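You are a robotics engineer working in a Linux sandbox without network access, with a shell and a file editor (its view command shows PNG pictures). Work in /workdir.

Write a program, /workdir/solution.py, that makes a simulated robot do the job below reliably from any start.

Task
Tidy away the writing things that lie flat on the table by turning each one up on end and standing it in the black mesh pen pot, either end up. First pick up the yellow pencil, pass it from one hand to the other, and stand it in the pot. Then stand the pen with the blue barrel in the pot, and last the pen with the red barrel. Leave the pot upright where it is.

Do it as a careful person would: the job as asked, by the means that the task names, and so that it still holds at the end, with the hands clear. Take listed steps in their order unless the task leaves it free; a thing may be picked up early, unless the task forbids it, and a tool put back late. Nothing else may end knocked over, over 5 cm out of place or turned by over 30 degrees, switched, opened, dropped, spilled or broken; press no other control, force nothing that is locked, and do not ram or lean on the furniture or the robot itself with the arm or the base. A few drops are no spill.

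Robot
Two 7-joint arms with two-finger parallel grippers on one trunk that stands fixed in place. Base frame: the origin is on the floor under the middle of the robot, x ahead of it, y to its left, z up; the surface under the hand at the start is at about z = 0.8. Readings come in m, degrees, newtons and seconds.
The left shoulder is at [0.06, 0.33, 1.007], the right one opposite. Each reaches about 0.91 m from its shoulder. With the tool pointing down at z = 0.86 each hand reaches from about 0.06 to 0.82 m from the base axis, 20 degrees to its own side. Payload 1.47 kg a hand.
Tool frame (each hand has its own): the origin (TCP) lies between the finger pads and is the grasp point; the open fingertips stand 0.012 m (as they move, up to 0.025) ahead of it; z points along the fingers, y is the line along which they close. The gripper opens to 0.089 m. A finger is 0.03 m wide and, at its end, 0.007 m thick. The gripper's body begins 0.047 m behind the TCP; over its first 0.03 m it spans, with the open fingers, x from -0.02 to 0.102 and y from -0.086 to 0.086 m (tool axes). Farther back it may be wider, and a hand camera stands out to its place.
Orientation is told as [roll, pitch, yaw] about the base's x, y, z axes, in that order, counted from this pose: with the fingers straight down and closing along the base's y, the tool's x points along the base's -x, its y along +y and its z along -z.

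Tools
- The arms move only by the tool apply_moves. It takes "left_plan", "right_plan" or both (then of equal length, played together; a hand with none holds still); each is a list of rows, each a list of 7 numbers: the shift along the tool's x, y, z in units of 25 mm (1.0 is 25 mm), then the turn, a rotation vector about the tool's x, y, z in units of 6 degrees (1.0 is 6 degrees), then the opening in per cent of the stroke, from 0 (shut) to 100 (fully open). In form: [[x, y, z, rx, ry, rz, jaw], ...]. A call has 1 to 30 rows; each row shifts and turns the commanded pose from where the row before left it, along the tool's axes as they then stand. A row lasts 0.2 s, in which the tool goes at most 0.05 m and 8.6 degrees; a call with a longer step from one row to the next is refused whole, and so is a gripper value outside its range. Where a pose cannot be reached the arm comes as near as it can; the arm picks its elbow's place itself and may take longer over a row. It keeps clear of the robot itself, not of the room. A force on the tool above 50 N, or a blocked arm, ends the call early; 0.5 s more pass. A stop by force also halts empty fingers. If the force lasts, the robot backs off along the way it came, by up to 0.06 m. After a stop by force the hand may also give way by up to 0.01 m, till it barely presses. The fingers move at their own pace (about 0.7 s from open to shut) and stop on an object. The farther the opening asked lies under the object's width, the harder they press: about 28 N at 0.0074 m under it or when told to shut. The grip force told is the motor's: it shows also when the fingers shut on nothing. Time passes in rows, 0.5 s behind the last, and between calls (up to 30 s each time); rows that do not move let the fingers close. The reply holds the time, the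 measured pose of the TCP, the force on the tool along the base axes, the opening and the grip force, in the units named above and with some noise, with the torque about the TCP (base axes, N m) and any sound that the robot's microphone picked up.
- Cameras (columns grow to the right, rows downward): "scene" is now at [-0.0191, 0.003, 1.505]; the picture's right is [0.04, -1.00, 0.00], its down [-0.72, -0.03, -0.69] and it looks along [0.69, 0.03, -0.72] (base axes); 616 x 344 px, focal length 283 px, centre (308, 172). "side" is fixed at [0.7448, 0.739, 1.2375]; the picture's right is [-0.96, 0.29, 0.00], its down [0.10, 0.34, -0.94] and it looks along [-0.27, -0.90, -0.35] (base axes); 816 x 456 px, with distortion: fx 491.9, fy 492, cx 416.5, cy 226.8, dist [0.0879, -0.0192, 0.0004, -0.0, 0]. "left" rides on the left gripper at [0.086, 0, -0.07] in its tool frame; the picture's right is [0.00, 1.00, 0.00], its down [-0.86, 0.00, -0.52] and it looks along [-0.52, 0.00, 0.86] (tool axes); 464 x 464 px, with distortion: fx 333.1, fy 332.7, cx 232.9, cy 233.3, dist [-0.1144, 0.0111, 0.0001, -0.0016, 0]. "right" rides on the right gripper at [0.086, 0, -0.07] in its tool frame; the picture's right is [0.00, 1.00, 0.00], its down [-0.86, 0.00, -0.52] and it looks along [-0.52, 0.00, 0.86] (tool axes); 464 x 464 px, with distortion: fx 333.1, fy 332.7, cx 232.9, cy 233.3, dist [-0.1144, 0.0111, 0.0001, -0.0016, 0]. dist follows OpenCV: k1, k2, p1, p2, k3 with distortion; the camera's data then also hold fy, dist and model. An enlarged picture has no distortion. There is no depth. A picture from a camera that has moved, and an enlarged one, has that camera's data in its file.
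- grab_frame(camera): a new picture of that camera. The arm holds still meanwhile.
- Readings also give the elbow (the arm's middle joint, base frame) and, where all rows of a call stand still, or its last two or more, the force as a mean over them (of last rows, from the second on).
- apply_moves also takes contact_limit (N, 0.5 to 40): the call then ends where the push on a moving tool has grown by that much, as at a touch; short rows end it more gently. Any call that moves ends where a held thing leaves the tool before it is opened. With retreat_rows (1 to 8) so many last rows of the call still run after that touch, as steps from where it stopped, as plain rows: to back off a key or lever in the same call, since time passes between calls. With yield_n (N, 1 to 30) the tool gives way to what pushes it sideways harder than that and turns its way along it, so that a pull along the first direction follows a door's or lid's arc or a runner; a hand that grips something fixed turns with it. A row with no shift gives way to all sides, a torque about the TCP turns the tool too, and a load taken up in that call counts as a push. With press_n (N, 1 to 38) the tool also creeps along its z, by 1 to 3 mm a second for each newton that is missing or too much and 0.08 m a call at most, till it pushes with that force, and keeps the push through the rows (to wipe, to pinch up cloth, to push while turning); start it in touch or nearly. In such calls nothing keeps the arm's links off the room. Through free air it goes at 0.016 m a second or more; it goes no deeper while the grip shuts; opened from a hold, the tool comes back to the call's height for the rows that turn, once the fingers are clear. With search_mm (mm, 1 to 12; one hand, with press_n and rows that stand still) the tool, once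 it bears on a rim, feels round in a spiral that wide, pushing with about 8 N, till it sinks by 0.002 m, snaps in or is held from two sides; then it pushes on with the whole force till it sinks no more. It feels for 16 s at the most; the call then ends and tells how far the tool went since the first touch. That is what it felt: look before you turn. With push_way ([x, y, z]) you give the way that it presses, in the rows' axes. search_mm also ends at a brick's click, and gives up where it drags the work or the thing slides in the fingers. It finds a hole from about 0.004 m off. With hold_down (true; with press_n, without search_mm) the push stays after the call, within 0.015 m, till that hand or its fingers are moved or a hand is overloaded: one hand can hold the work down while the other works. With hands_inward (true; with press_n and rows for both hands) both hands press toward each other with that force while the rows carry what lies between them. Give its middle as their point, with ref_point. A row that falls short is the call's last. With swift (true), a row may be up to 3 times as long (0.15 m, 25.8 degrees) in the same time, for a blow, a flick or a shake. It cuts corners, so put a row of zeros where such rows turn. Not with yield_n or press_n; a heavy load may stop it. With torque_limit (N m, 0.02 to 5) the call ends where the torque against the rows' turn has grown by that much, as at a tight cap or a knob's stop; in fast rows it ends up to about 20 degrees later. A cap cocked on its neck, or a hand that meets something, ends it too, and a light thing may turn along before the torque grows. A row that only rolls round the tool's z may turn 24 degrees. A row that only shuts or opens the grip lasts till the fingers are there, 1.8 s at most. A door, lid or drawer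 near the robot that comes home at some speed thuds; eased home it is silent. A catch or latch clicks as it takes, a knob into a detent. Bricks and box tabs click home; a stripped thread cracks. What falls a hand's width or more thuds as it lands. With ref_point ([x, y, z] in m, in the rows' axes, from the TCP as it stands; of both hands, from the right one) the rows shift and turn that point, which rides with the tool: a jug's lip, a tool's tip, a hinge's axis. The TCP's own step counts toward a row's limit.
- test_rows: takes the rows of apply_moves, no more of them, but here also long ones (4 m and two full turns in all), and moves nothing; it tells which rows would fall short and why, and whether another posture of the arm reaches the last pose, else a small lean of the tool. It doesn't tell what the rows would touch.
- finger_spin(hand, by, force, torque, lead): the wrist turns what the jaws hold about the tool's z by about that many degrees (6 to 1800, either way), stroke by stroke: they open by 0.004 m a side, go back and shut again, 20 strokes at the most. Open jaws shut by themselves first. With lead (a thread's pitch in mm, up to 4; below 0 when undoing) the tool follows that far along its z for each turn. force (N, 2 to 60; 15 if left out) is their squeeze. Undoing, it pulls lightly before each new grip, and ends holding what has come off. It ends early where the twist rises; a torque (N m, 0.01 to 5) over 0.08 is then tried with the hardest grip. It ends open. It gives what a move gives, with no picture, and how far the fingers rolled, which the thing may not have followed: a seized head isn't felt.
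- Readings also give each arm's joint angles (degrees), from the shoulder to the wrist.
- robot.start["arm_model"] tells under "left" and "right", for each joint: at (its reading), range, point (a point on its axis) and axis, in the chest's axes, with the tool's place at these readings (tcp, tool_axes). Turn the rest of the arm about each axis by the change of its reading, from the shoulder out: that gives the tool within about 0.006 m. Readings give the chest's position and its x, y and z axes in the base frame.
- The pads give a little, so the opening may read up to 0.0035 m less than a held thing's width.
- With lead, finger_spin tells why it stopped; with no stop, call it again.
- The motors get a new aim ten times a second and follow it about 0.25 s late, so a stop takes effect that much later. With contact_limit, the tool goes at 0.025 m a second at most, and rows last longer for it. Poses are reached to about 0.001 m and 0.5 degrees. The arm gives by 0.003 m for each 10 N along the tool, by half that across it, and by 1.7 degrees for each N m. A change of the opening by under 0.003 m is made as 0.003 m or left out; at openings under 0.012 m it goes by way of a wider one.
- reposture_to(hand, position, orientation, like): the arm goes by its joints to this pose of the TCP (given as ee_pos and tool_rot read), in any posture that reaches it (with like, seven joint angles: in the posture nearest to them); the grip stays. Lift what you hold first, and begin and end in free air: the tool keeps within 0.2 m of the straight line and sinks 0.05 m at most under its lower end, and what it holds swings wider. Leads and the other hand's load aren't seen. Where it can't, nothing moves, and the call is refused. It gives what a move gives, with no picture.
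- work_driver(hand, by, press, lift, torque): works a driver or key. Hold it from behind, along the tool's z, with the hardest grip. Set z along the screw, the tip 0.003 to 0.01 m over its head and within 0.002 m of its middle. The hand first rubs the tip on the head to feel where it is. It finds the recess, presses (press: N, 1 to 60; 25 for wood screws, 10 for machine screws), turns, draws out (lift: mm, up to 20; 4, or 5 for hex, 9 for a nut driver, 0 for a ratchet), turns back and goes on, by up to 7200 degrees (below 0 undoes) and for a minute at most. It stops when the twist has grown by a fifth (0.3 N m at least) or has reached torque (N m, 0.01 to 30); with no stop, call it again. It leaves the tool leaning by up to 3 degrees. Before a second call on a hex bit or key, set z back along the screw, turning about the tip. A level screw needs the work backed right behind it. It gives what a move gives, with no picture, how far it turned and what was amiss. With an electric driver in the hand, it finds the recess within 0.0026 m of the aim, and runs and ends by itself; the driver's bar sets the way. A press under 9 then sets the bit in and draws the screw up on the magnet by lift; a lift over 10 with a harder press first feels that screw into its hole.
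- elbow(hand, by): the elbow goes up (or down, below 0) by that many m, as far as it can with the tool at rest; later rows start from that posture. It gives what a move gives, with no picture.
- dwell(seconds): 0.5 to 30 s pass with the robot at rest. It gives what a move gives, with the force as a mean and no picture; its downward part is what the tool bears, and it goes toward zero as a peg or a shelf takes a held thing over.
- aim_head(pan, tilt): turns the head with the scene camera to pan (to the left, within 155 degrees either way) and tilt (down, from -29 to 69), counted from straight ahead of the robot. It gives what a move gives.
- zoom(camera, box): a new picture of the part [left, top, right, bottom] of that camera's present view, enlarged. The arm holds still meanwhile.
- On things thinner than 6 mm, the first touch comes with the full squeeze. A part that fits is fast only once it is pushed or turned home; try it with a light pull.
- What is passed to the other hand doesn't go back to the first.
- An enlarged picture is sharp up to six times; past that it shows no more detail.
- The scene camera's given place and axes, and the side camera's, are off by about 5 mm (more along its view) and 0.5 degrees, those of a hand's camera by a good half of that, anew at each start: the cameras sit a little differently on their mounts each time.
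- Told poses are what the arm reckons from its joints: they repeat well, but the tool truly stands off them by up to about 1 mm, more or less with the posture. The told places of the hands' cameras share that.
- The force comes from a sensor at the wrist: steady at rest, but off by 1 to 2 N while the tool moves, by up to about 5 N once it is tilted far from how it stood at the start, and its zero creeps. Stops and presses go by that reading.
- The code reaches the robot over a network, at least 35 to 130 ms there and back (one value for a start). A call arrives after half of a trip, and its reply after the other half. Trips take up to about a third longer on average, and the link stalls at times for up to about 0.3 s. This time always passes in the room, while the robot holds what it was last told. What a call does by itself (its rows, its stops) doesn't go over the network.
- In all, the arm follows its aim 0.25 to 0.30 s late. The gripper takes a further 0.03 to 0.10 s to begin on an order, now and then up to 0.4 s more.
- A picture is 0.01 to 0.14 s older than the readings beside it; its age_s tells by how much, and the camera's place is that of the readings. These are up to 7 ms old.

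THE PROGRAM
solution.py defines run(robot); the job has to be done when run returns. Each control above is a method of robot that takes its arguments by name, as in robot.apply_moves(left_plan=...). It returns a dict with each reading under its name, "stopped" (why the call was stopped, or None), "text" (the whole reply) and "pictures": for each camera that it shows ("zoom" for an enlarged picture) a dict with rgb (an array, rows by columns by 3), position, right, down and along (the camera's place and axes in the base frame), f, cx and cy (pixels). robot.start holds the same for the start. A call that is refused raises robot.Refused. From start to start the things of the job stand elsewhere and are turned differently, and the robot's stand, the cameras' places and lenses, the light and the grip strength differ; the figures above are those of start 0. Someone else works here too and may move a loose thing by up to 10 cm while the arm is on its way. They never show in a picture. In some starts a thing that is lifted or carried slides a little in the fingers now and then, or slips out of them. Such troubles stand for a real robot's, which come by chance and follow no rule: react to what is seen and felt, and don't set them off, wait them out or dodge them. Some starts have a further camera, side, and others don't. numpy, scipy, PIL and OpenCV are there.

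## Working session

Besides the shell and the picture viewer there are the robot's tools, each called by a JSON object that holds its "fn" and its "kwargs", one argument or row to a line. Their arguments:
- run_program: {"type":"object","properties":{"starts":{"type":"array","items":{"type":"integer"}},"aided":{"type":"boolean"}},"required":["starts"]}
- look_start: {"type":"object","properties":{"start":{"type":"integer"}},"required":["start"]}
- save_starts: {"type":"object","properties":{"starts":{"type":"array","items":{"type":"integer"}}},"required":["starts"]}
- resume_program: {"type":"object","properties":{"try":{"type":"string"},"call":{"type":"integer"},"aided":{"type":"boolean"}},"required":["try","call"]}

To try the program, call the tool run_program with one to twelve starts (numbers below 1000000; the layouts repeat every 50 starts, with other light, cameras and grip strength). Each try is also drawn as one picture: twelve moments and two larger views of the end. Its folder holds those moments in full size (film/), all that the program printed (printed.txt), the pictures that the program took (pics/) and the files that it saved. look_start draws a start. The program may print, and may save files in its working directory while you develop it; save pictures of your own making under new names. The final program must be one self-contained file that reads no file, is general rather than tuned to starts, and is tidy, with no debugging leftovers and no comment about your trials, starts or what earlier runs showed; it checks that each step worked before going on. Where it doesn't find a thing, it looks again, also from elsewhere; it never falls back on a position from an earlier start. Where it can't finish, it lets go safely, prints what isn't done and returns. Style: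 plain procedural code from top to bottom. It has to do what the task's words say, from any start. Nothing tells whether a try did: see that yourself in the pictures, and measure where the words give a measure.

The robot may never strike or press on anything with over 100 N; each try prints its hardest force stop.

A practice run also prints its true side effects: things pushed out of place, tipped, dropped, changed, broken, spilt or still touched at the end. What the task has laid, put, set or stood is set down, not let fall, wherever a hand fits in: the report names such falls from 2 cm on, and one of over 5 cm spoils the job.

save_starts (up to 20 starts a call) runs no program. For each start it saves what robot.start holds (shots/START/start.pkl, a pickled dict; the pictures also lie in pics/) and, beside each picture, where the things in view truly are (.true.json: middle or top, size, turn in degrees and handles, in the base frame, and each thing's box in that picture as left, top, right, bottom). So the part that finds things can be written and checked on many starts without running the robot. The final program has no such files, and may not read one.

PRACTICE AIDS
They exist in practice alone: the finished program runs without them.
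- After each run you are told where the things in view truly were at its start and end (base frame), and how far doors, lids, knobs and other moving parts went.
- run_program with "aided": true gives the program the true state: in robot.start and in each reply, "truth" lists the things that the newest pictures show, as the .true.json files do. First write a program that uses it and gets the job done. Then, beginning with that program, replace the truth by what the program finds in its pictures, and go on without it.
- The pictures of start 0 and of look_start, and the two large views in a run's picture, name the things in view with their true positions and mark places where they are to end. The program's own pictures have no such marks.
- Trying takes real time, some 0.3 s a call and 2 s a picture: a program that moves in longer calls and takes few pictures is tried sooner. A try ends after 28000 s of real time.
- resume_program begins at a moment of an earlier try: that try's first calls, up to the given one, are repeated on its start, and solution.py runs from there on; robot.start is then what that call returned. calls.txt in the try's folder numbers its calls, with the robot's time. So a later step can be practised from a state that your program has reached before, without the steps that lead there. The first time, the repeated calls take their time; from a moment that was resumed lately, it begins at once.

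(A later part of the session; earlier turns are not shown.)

View /workdir/dev/g.png

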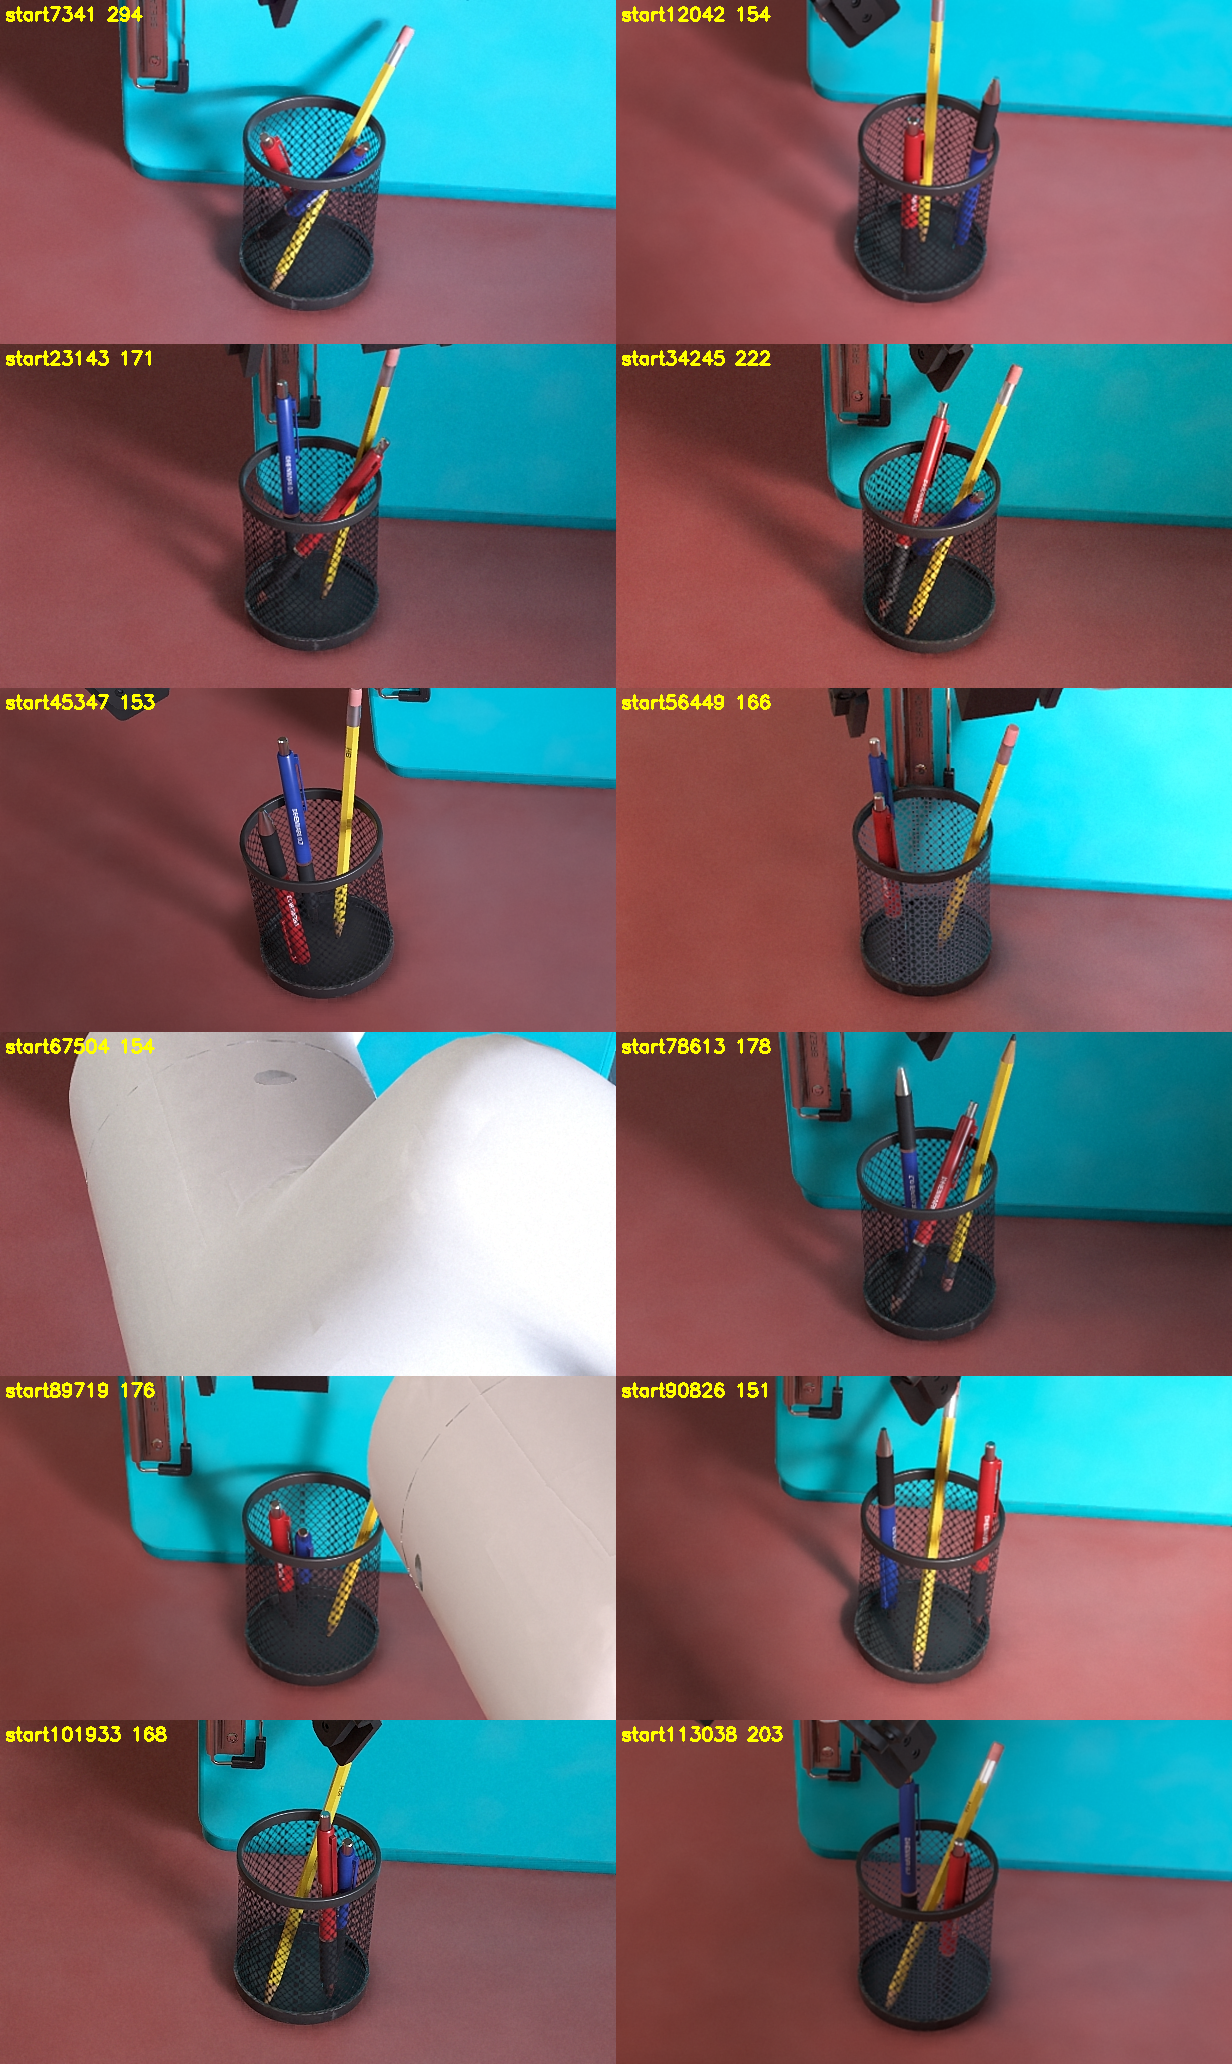

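```bash
cd /workdir && sed -n 1,480p solution.py
```

```text
"""Stand the pencil (passed from hand to hand), the blue pen and the red pen in the mesh pot.

A writing thing is called a stick here; its pose is its middle and the way to its point.
It is gripped near one end by a tilted hand, with its long part in view of the hand's camera.
Half a turn of the wrist then hangs it upright, so that it can be lowered into the pot.
What is known of the room and of the hands is kept in one dict, the job, which run() lays out.
Lengths are in m; angles are in degrees unless they come from np.radians.
"""
import itertools

import cv2
import numpy as np
from scipy.spatial.transform import Rotation

TABLE_Z = 0.8
UP = np.array([0.0, 0.0, 1.0])
TOOL_DOWN = np.diag([-1.0, 1.0, -1.0])
SIDE = {"left": 1.0, "right": -1.0}
OTHER = {"left": "right", "right": "left"}

STROKE = 0.089
FINGER_END = 0.025
FINGER_HALF = 0.015
FINGER_THICK = 0.007
PAD_CORNER = np.array([-0.01, 0.0, 0.02])           # about where the pads hold a stick
CAMERA_PLACE = np.array([0.086, 0.0, -0.07])
CAMERA_TILT = 31                                    # of its view, toward the fingers
CAMERA_CLEAR_VIEW = np.array([-0.4, 0.0, 0.92])     # from a hand's camera, past the fingertips

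POT_RADIUS = 0.039
POT_HEIGHT = 0.098
POT_FLOOR = 0.004

ELBOW_STRAIGHT = 35                     # the elbow joint's angle when the arm is all but stretched
UPPER_ARM = np.array([0.15, 0.37])      # about where the left upper arm is, seen from above, when parked
BOX_MARGIN = 0.02                       # kept round tall things, whose place is known only roughly
TILTS = {25: 0.5, 35: 0.0, 45: 0.3}     # tilts of the hand against a stick, and their costs
TAKE_DEPTH = 0.012                      # how deep the taking hand's pads reach round the pencil
TAKE_OPENING = 0.032
LAY_OPENING = 0.03                      # frees a stick on the table
SET_OPENING = 0.02                      # frees a stick in the pot
SET_GAPS = (0.005, 0.010)               # between a stick's foot and the pot's floor as it is let go
HOVER = POT_HEIGHT + 0.015              # the way down from over the rim
RAKE_OPENING = 0.05                     # while one finger draws a stick along the table
RAKE_STROKES = (-0.08, -0.04, 0.04, 0.08)
RAKE_TILTS = (-40, -30, -15, 15, 30, 45, 55, 63)
DETOUR_COST = 6.0                       # of moving a stick into the open before gripping it

# Ways to set a stick in the pot: how far from the middle it meets the floor and the rim's level,
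# both counted the way it leans, and the cost. The first ones lean it on the rim, where it stays put.
SETTINGS = np.array([(0.008, 0.029, 0.0), (0.016, 0.029, 0.3), (0.023, 0.029, 0.8),
                     (-0.005, 0.005, 1.5), (-0.022, -0.016, 2.0)])

# The desk's cluttered ends, as boxes (lowest and highest corner) that the arms stay out of.
DESK_ENDS = [np.array([[0.2, 0.66, TABLE_Z], [1.2, 1.2, TABLE_Z + 0.24]]),
             np.array([[0.2, -1.2, TABLE_Z], [1.2, -0.6, TABLE_Z + 0.1]])]

# Places along each stick, counted from its middle toward its point: its ends, the coloured barrel, a pen's
# white lettering and black rubber, the pencil's ferrule and wooden cone, and the "holds" where it is gripped.
# "edge" is the share of its full colour below which the barrel is taken to have ended.
PEN = {"radius": 0.005, "ends": (-0.072, 0.065), "barrel": (-0.063, 0.014), "lettering": (-0.028, 0.001),
       "rubber": (0.016, 0.050), "holds": (-0.050, 0.041), "edge": 0.33}
STICKS = {
    "pencil": {"radius": 0.004, "ends": (-0.086, 0.086), "barrel": (-0.062, 0.072),
               "ferrule": -0.069, "cone": 0.076, "holds": (-0.052, 0.055), "edge": 0.52},
    "blue pen": PEN,
    "red pen": PEN,
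}


# ---------------------------------------------------------------- geometry

def unit(v):
    return v / np.maximum(np.linalg.norm(v, axis=-1, keepdims=True), 1e-9)


def level(angle):
    """Horizontal unit vectors at these angles (radians) from straight ahead."""
    return np.stack([np.cos(angle), np.sin(angle), np.zeros_like(angle)], axis=-1)


def turn(axis, degrees):
    """Rotation matrices about the x, y or z axis."""
    vectors = np.radians(degrees)[..., None] * np.eye(3)["xyz".index(axis)]
    return Rotation.from_rotvec(vectors).as_matrix()


def turned(matrices, vectors):
    """Each vector multiplied by its matrix."""
    return np.einsum("...ij,...j->...i", matrices, vectors)


def every(*choices):
    """All combinations of the choices, one to a row."""
    return np.stack(np.meshgrid(*choices, indexing="ij"), axis=-1).reshape(-1, len(choices))


def climb(score, guesses, step, keep=3):
    """Refine the best few guesses on ever finer grids; return the winner and its score."""
    scores = np.concatenate([score(guesses[i:i + 2000]) for i in range(0, len(guesses), 2000)])
    around = every(*[(0, -1, 1, -0.5, 0.5)] * len(step)) * step
    results = []
    for best in guesses[np.argsort(-scores)[:keep]]:
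        for scale in (1, 1, 0.5, 0.5, 0.25, 0.12):
            near = best + around * scale
            values = score(near)
            best = near[values.argmax()]
        results.append((best, values.max()))
    return max(results, key=lambda result: result[1])


# ---------------------------------------------------------------- pictures

def project(view, points):
    """Pixel columns and rows of points in the base frame."""
    seen = (points - view["position"]) @ np.array([view["right"], view["down"], view["along"]]).T
    depth = np.maximum(seen[..., 2], 1e-3)
    return (view["cx"] + view["f"] * seen[..., 0] / depth,
            view["cy"] + view["f"] * seen[..., 1] / depth)


def on_level(view, columns, rows, height):
    """Where the rays through these pixels come down to a height."""
    rays = (np.outer(columns - view["cx"], view["right"]) + np.outer(rows - view["cy"], view["down"])
            + view["f"] * view["along"])
    return view["position"] + rays * ((height - view["position"][2]) / np.minimum(rays[:, 2:], -1))


def sample(view, layer, points):
    """A layer's values at the points; NaN outside the picture."""
    columns, rows = (a.reshape(len(points), -1).astype(np.float32) for a in project(view, points))
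    values = cv2.remap(view[layer], columns, rows, cv2.INTER_LINEAR, borderValue=np.nan)
    return values.reshape(points.shape[:-1])


def with_layers(picture):
    """The picture with layers that tell how much each pixel has of each thing's colour."""
    red, green, blue = cv2.split(cv2.GaussianBlur(picture["rgb"].astype(np.float32), (0, 0), 0.7))
    total = red + green + blue + 30
    most, least = np.max([red, green, blue], axis=0) + 12, np.min([red, green, blue], axis=0) + 12
    redness = (red - (green + blue) / 2) / total
    desk = redness[(redness > 0.1) & (np.abs(green - blue) < 0.06 * total)]
    desk_redness = np.float32(np.median(desk) if len(desk) > 0.1 * redness.size else 0.22)
    yellowness = (np.minimum(red, green) - blue) / total
    return {**picture,
            "pencil": np.clip((yellowness - 0.04) / 0.18, 0, 1),
            "blue pen": np.clip(((blue - np.maximum(red, 1.3 * green)) / total + 0.02) / 0.18, 0, 1),
            "red pen": np.clip((redness - desk_redness - 3 * np.maximum(yellowness - 0.05, 0)) / 0.18, -0.2, 1.5),
            "teal": (np.minimum(green, blue) - red) / total,
            "black": 1.5 * least / most - np.log(most),
            "rubber": 1.5 * (np.minimum(green, blue) + 12) / most - np.log(red + 12),
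            "redness": redness}


def camera_shift(view, tcp, axes):
    """How far a hand's camera sits from its told place, from the outline of the open fingers."""
    outline, outward = [], []
    for side, t in itertools.product((-1, 1), np.linspace(0, 1, 12)):
        outline += [(0.0150, side * 0.0507, 0.006 - 0.010 * t), (0.0135, side * (0.0465 + 0.003 * t), 0.0112),
                    (0.010 - 0.020 * t, side * 0.0444, 0.0108), (-0.0142, side * 0.0444, 0.006 - 0.020 * t)]
        outward += [(0, side, 0), (0.7, 0, 0.7), (0, -side, 0), (0, -side, 0)]
    outline, outward = tcp + np.array(outline) @ axes.T, np.array(outward) @ axes.T

    def score(shifts):
        points = outline - shifts[:, None]
        steps = [sample(view, "black", points - gap * outward) - sample(view, "black", points + gap * outward)
                 for gap in (0.0004, 0.001, 0.0025)]
        return np.nan_to_num(np.tanh(steps)).mean(axis=(0, 2))

    span = np.arange(-0.012, 0.0121, 0.002)
    best, value = climb(score, every(span, span, span), [0.0015] * 3, keep=5)
    return best @ axes, value


def ridge(view, layer, points, across, radius, floor=-np.inf):
    """For either half of a rod's width: by how much a layer is higher there than on both sides of the rod."""
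    def at(offsets):
        return np.max([sample(view, layer, points + offset * across) for offset in offsets], axis=0)

    half = radius * np.array([0.25, 0.6])
    beside = np.mean([at([radius + gap, -radius - gap]) for gap in (0.0005, 0.003)], axis=0)
    return np.array([at(half), at(-half)]) - np.maximum(beside, floor)


def stretch_seen(view, name, part, middles, ways):
    """How well the picture shows a stick's barrel or rubber at each pose: from about 0 to 1.

    What lies outside the picture counts a little, so that its border is not taken for an end."""
    radius, (start, end) = STICKS[name]["radius"], STICKS[name][part]
    across = unit(np.cross(ways, middles - view["position"]))[:, None]
    skin = middles[:, None] + 0.8 * radius * np.cross(ways[:, None], across)
    gaps = np.array([0.001, 0.0025, 0.005])
    places = np.concatenate([np.linspace(start + 0.002, end - 0.002, 12),
                             start + gaps, end - gaps, start - gaps, end + gaps])
    weights = np.repeat([0.75 / 12, 0.25 / 6, -0.25 / 6], [12, 6, 6])
    points = skin + places[:, None] * ways[:, None]
    seen = ridge(view, name if part == "barrel" else part, points, across, radius + 0.0007).mean(axis=0)
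    return np.nan_to_num(np.tanh(1.5 * np.maximum(seen, 0)), nan=0.3) @ weights


def sides_seen(view, name, middles, ways):
    """How sharply the picture shows the long sides of a stick's barrel and rubber at each pose."""
    stick = STICKS[name]
    across = unit(np.cross(ways, middles - view["position"]))[:, None]
    steps = []
    for (part, layer), side in itertools.product((("barrel", name), ("rubber", "black")), (-1, 1)):
        if part in stick:
            points = middles[:, None] + np.arange(*stick[part], 0.003)[:, None] * ways[:, None]
            inner, outer = (sample(view, layer, points + side * (stick["radius"] + gap) * across)
                            for gap in (-0.0015, 0.0012))
            steps.append(np.clip(np.nan_to_num(inner - outer), 0, 1.5))
    return np.hstack(steps).mean(axis=1)


def find_lying(view, name):
    """The pose of a stick that lies on the table, or None."""
    height = TABLE_Z + STICKS[name]["radius"]
    start, end = STICKS[name]["barrel"]
    cell = 0.0025
    xs, ys = np.arange(0.2, 1.0, cell), np.arange(-0.65, 0.7, cell)
    grid = every(xs, ys, [height]).reshape(len(xs), len(ys), 3)
    colour = np.clip(np.nan_to_num(sample(view, name, grid)), 0, 1)
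    thin = cv2.morphologyEx(cv2.blur(colour, (3, 3)), cv2.MORPH_TOPHAT, np.ones((11, 11)))
    guesses = []
    for angle in np.radians(np.arange(0, 180, 5)):
        half = np.int32(np.round((end - start) / 2 / cell * level(angle)[1::-1]))
        bar = cv2.line(np.zeros((61, 61), np.float32), 30 - half, 30 + half, 1.0)
        along = cv2.filter2D(thin, -1, bar / bar.sum())
        for spot in grid[(along > 0.25) & (along == cv2.dilate(along, np.ones((21, 21))))]:
            guesses += [[*(spot - (start + end) / 2 * level(way))[:2], way] for way in (angle, angle + np.pi)]
    if not guesses:
        return None

    def poses(rows):
        return np.insert(rows[..., :2], 2, height, axis=-1), level(rows[..., 2])

    def score(rows):
        middles, ways = poses(rows)
        barrel = stretch_seen(view, name, "barrel", middles, ways)
        if "rubber" in STICKS[name]:
            rubber = stretch_seen(view, name, "rubber", middles, ways)
            return np.maximum(barrel, 0) ** 0.7 * np.maximum(rubber, 0) ** 0.3
        ferrule, cone = (sample(view, "redness", middles + STICKS[name][part] * ways + 0.003 * UP)
                         for part in ("ferrule", "cone"))
        return barrel * (1 + np.clip(np.nan_to_num(cone - ferrule), -0.1, 0.1))

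    best, value = climb(score, np.array(guesses), [0.004, 0.004, 0.04], keep=5)
    return poses(best) if value > 0.45 else None


def upper_skin(name, middles, ways, places):
    """Points along a held stick (tool frame), on the side that faces the hand's camera."""
    facing = 0.8 * STICKS[name]["radius"] * np.sign(ways @ [1, 0, 1])[..., None] * np.cross([0, 1, 0], ways)
    return (middles + facing)[..., None, :] + places[:, None] * ways[..., None, :]


def barrel_in_hand(view, held, tcp, tool):
    """Where the hand's own picture shows the barrel's ends, counted along the stick as it was gripped; or None.

    Also tells which of them lie in the fingers' shade, and how much the stick is skewed between the pads."""
    name, middle, way = held
    stick = STICKS[name]
    places = np.arange(-0.14, 0.14, 0.0005)
    from_pads = places - (PAD_CORNER - middle) @ way
    shaded = np.sign(way @ [1, 0, 1]) * from_pads < 0.02
    skews = np.linspace(-0.06, 0.06, 25)
    lines = upper_skin(*held, places) * [1, 0, 1] + np.outer(skews, from_pads)[..., None] * [0, 1, 0]
    halves = ridge(view, name, tcp + lines @ tool.T, tool[:, 1], stick["radius"], floor=0)
    clearest = np.nansum(np.clip(halves.mean(axis=0), 0, 1), axis=1).argmax()
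    # Glare can whiten a whole flat side of the pencil, so there the better half counts.
    colour = np.clip(halves.max(axis=0) if name == "pencil" else halves.mean(axis=0), 0, 1)[clearest]
    full = np.sort(np.nan_to_num(colour))[-60]
    if full <= 0.2:
        return None

    # The barrel is the stretch that gathers the most colour; under the lettering it runs on unseen.
    excess = np.nan_to_num(colour - full * np.where(shaded, 0.25, stick["edge"]))
    lettered = np.searchsorted(stick.get("lettering", ()), places) == 1
    gain = np.cumsum(np.where(lettered, np.maximum(excess, 0.1 * excess), excess))
    last = np.argmax(gain - np.minimum.accumulate(gain))
    first = last - np.argmin(gain[last::-1])
    return {"ends": places[[first, last]], "shaded": shaded[[first, last]], "skew": skews[clearest],
            "in view": np.isfinite(colour.take([first - 3, last + 3], mode="clip"))}


def find_held(view, held, tcp, tool, side_views=()):
    """A held stick's pose in the tool frame, which may have slid or swung between the pads; or None.

    The pose is fitted to the barrel's two ends in the hand's own picture; in the fingers' shade
    the barrel may run on unseen. Pictures from the side tell a swing from a slide."""
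    barrel = barrel_in_hand(view, held, tcp, tool)
    if barrel is None:
        return None
    name, middle, way = held
    camera = (view["position"] - tcp) @ tool
    ahead = np.sign(way @ [1, 0, 1])
    grip = (PAD_CORNER - middle) @ way

    def bearing(middles, ways, places):
        rays = upper_skin(name, middles, ways, np.array(places)) - camera
        return np.arctan2(rays[..., 0], rays[..., 2])

    swings, slides = np.arange(-30, 30.1, 0.25), np.arange(-0.03, 0.0301, 0.0005)
    swing, slide = every(swings, slides).T
    ways = unit(turn("y", swing) @ (way * [1, 0, 1]) + [0, barrel["skew"], 0])
    middles = (middle + grip * way) * [1, 0, 1] + (slide - grip)[:, None] * ways
    seen = bearing(middle, way, barrel["ends"])
    per_slide = (bearing(middle, way, barrel["ends"] + ahead * 0.001) - seen) / 0.001
    beyond = (bearing(middles, ways, STICKS[name]["barrel"]) - seen) / per_slide
    weights = np.array([0.4, 1.0])[::int(ahead)] * barrel["in view"]
    misfit = np.abs(np.clip(beyond, np.where(barrel["shaded"], -0.004, -0.016), 0.016)) @ weights
    cost = misfit + 0.25 * np.abs(slide) + 0.0004 * np.abs(swing)

    likely = np.arange(len(swings)) * len(slides) + cost.reshape(len(swings), -1).argmin(axis=1)
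    for side_view in side_views:
        sight = unit(tcp - side_view["position"])
        offsets = np.outer(np.linspace(-0.007, 0.007, 29), unit(np.cross(tool @ way, sight)))
        shown = [sides_seen(side_view, name, shifted, ways[likely] @ tool.T)
                 for shifted in tcp + offsets[:, None] + middles[likely] @ tool.T]
        cost[likely] -= 0.3 * max(abs(sight @ tool[:, 1]) - 0.3, 0) ** 2 * np.max(shown, axis=0)
    best = likely[cost[likely].argmin()]
    return (name, middles[best], ways[best]) if misfit[best] < 0.008 else None


def find_standing(views, name, pot, least):
    """The pose of a stick that has its foot on the pot's floor and its top out of the rim, or None."""
    back, point = STICKS[name]["ends"]
    span = np.arange(-0.032, 0.033, 0.008)
    spots = every(span, span)
    spots = spots[np.linalg.norm(spots, axis=1) < 0.035]
    tops = np.vstack([spots, 0.033 * level(np.radians(np.arange(0, 360, 8)))[:, :2]])
    guesses = np.array([[*foot, *top] for foot in spots for top in tops])
    found = []
    for sign, low in ((1, -back), (-1, point)):

        def poses(rows):
            feet = pot + np.insert(rows[..., :2], 2, POT_FLOOR, axis=-1)
            rising = unit(pot + np.insert(rows[..., 2:], 2, POT_HEIGHT, axis=-1) - feet)
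            return feet + low * rising, sign * rising

        def score(rows):
            outside = np.maximum(np.linalg.norm(rows.reshape(-1, 2, 2), axis=2) - 0.036, 0).sum(axis=1)
            return np.mean([stretch_seen(view, name, "barrel", *poses(rows)) for view in views], axis=0) - 50 * outside

        best, value = climb(score, guesses, [0.004] * 4)
        found.append((value, poses(best)))
    value, pose = max(found, key=lambda result: result[0])
    return pose if value > least else None


def pot_likeness(view, feet):
    """How well the picture shows the pot's dark rim and floor, for each place of the pot."""
    spokes = level(np.linspace(0, 2 * np.pi, 32, endpoint=False))
    rim = feet[:, None] + POT_RADIUS * spokes + (POT_HEIGHT - 0.003) * UP
    floor = feet[:, None] + POT_RADIUS * spokes + POT_FLOOR * UP
    across = unit(np.cross(np.cross(UP, spokes), rim - view["position"]))
    across *= 1 + 0.6 * np.abs(across[..., 2:])

    def darker(inside, outside):
        return sample(view, "black", inside) - sample(view, "black", outside)

    rim_seen = np.mean([np.tanh(2 * darker(rim + side * 0.001 * across, rim + side * 0.0035 * across))
                        for side in (-1, 1)], axis=0)
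    floor_seen = 0.7 * np.clip(darker(floor - 0.005 * spokes, floor + 0.008 * spokes), -0.3, 0.5)
    seen = np.hstack([rim_seen, floor_seen])
    return 2 * np.nansum(seen, axis=1) / np.maximum(np.isfinite(seen).sum(axis=1), 40)


def find_pot(view, near=None, within=0.0, least=0.5):
    """The middle of the pot's foot, or None. It is sought near a place, or all over the table."""
    if near is None:
        guesses = every(np.arange(0.3, 0.95, 0.006), np.arange(-0.45, 0.45, 0.006))
    else:
        span = np.arange(-within, within, 0.002)
        guesses = near[:2] + every(span, span)
    best, score = climb(lambda rows: pot_likeness(view, np.insert(rows, 2, TABLE_Z, axis=1)),
                        guesses, [0.003, 0.003], keep=10)
    return np.append(best, TABLE_Z) if score > least else None


def find_lid(view):
    """A list that holds the box round the teal case with its upright lid, if that is in view."""
    count, labels, stats, _ = cv2.connectedComponentsWithStats(
        cv2.morphologyEx(np.uint8(view["teal"] > 0.12), cv2.MORPH_OPEN, np.ones((5, 5), np.uint8)))
    if count < 2 or stats[1:, cv2.CC_STAT_AREA].max() < 500:
        return []
    rows, columns = np.nonzero(labels == 1 + stats[1:, cv2.CC_STAT_AREA].argmax())
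    spots = on_level(view, columns, rows, TABLE_Z + 0.015)
    front = np.percentile(spots[:, 0], 2)
    rays = spots - view["position"]
    face = view["position"] + rays * (front - view["position"][0]) / rays[:, :1]
    return [np.array([[front, face[:, 1].min(), TABLE_Z], [front + 0.3, *face[:, 1:].max(axis=0)]])]


# ---------------------------------------------------------------- the arms and the room round them

def pose_of(job, hand):
    """The TCP and the tool's axes (as columns), from the latest readings."""
    rotation = Rotation.from_euler("xyz", job["now"][hand + "_tool_rot"], degrees=True)
    return np.array(job["now"][hand + "_ee_pos"]), rotation.as_matrix() @ TOOL_DOWN


def turn_needed(job, hand, tools):
    """The angle between the hand as it stands and each of these tool axes."""
    return np.degrees(Rotation.from_matrix(pose_of(job, hand)[1].T @ tools).magnitude())


def arm_frames(job, hand, joints):
    """For rows of joint angles: each joint's point and axis, the TCP and the tool's axes."""
    model = job["arms"][hand]
    rotation = np.tile(np.array(job["now"]["chest axes"]).T, (len(joints), 1, 1))
    origin = np.array(job["now"]["chest position"])
    points, axes = [], []
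    for angles, at, point, axis in zip(joints.T, model["at"], model["point"], model["axis"]):
        points.append(origin + rotation @ point)
        axes.append(rotation @ axis)
        rotation = rotation @ Rotation.from_rotvec(np.outer(angles - at, axis), degrees=True).as_matrix()
        origin = points[-1] - rotation @ point
    return (np.stack(points, axis=1), np.stack(axes, axis=1),
            origin + rotation @ model["tcp"], rotation @ np.array(model["tool_axes"]).T)


def postures(job, hand, tcps, tools):
    """Elbow-up joint angles for rows of tool poses, and how awkward each is (inf: out of reach)."""
    model = job["arms"][hand]
    low, high = np.array(model["range"]).T
    low[3] = ELBOW_STRAIGHT
    reach = tcps - 0.25 * tools[:, :, 2] - model["point"][0]
    rest = np.tile([0.0, 10.0, -15.0, 90.0, 0.0, 70.0, 0.0], (len(tcps), 1))
    rest[:, 0] = 15 - SIDE[hand] * np.degrees(np.arctan2(reach[:, 1], reach[:, 0]))
    joints = rest.copy()
    for step in range(30):
        points, axes, tcp, tool = arm_frames(job, hand, joints)
        miss = np.hstack([tcps - tcp, 0.2 * (tools[:, :, 2] - tool[:, :, 2])])
        slopes = np.concatenate([np.cross(axes, tcp[:, None] - points),
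                                 0.2 * np.cross(axes, tool[:, None, :, 2])], axis=2)
        jacobian = slopes.transpose(0, 2, 1)
        relax = np.radians(rest - joints) * (0.2 if step < 20 else 0.0)
        pull = np.linalg.solve(jacobian @ slopes + 1e-4 * np.eye(6), (miss - turned(jacobian, relax))[..., None])
        change = np.degrees(relax + turned(slopes, pull[..., 0]))
        change /= np.maximum(1, np.abs(change).max(axis=1, keepdims=True) / 20)
        joints = np.clip(joints + change, low, high)
    spin = np.arctan2(np.sum(np.cross(tool[:, :, 0], tools[:, :, 0]) * axes[:, 6], axis=1),
                      np.sum(tool[:, :, 0] * tools[:, :, 0], axis=1))
    joints[:, 6] = (joints[:, 6] + np.degrees(spin) + 180) % 360 - 180
    to_other_arm = np.linalg.norm(points[:, 5, :2] - UPPER_ARM * [1, -SIDE[hand]], axis=1)
    excess = [(ELBOW_STRAIGHT + 15 - joints[:, 3]) / 15, (joints[:, 3] - 150) / 10,
              (np.abs(joints[:, 4]) - 70) / 25, (30 - joints[:, 5]) / 12,
              (np.abs(joints[:, 6]) - 140) / 12, (0.3 - to_other_arm) / 0.05]
    strain = np.sum(np.maximum(excess, 0) ** 2, axis=0)
    for tcp, tool in job["missed"][hand]:
        apart = np.linalg.norm(tcps - tcp, axis=1) + 0.2 * np.linalg.norm(tools[:, :, 2] - tool[:, 2], axis=1)
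        strain += 3 * np.exp(-apart / 0.06)
    return joints, np.where(np.linalg.norm(miss, axis=1) < 0.001, strain, np.inf)


def stick_points(name, middle, way):
    """Points along a stick, from its back end to its point."""
    return middle[..., None, :] + np.linspace(*STICKS[name]["ends"], 15)[:, None] * way[..., None, :]


def hand_balls(opening, held=None):
    """Balls (x, y, z, radius; tool frame) that fill out a hand up to the wrist, and what it holds."""
    balls = [(0.092, 0, -0.082, 0.021), (0.055, 0, -0.107, 0.012), (-0.042, 0, -0.101, 0.027),
             (0, 0, -0.165, 0.043), (0, 0, -0.205, 0.046), (0, 0, -0.245, 0.052)]
    for side in (-1, 1):
        pad = side * opening / 2
        balls += [(x, pad + side * 0.0035, z, 0.005) for x in (-0.011, 0, 0.011) for z in (0.021, 0.009, -0.006)]
        balls += [(0, pad + side * 0.007, 0.008, 0.007), (0, pad + side * 0.012, -0.021, 0.015),
                  (0, pad + side * 0.027, -0.035, 0.014), (0, pad + side * 0.042, -0.045, 0.012),
                  (0, side * 0.027, -0.068, 0.028), (0, 0, -0.068, 0.027),
                  (0, side * 0.020, -0.100, 0.034), (0, side * 0.010, -0.130, 0.039)]
    if held is not None:
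        balls += [(*point, STICKS[held[0]]["radius"]) for point in stick_points(*held)]
    return np.array(balls)


def carried(points, tcps, tools):
    """Where points of the tool frame lie in the base frame, for rows of tool poses."""
    return tcps[:, None] + turned(tools[:, None], points)
```

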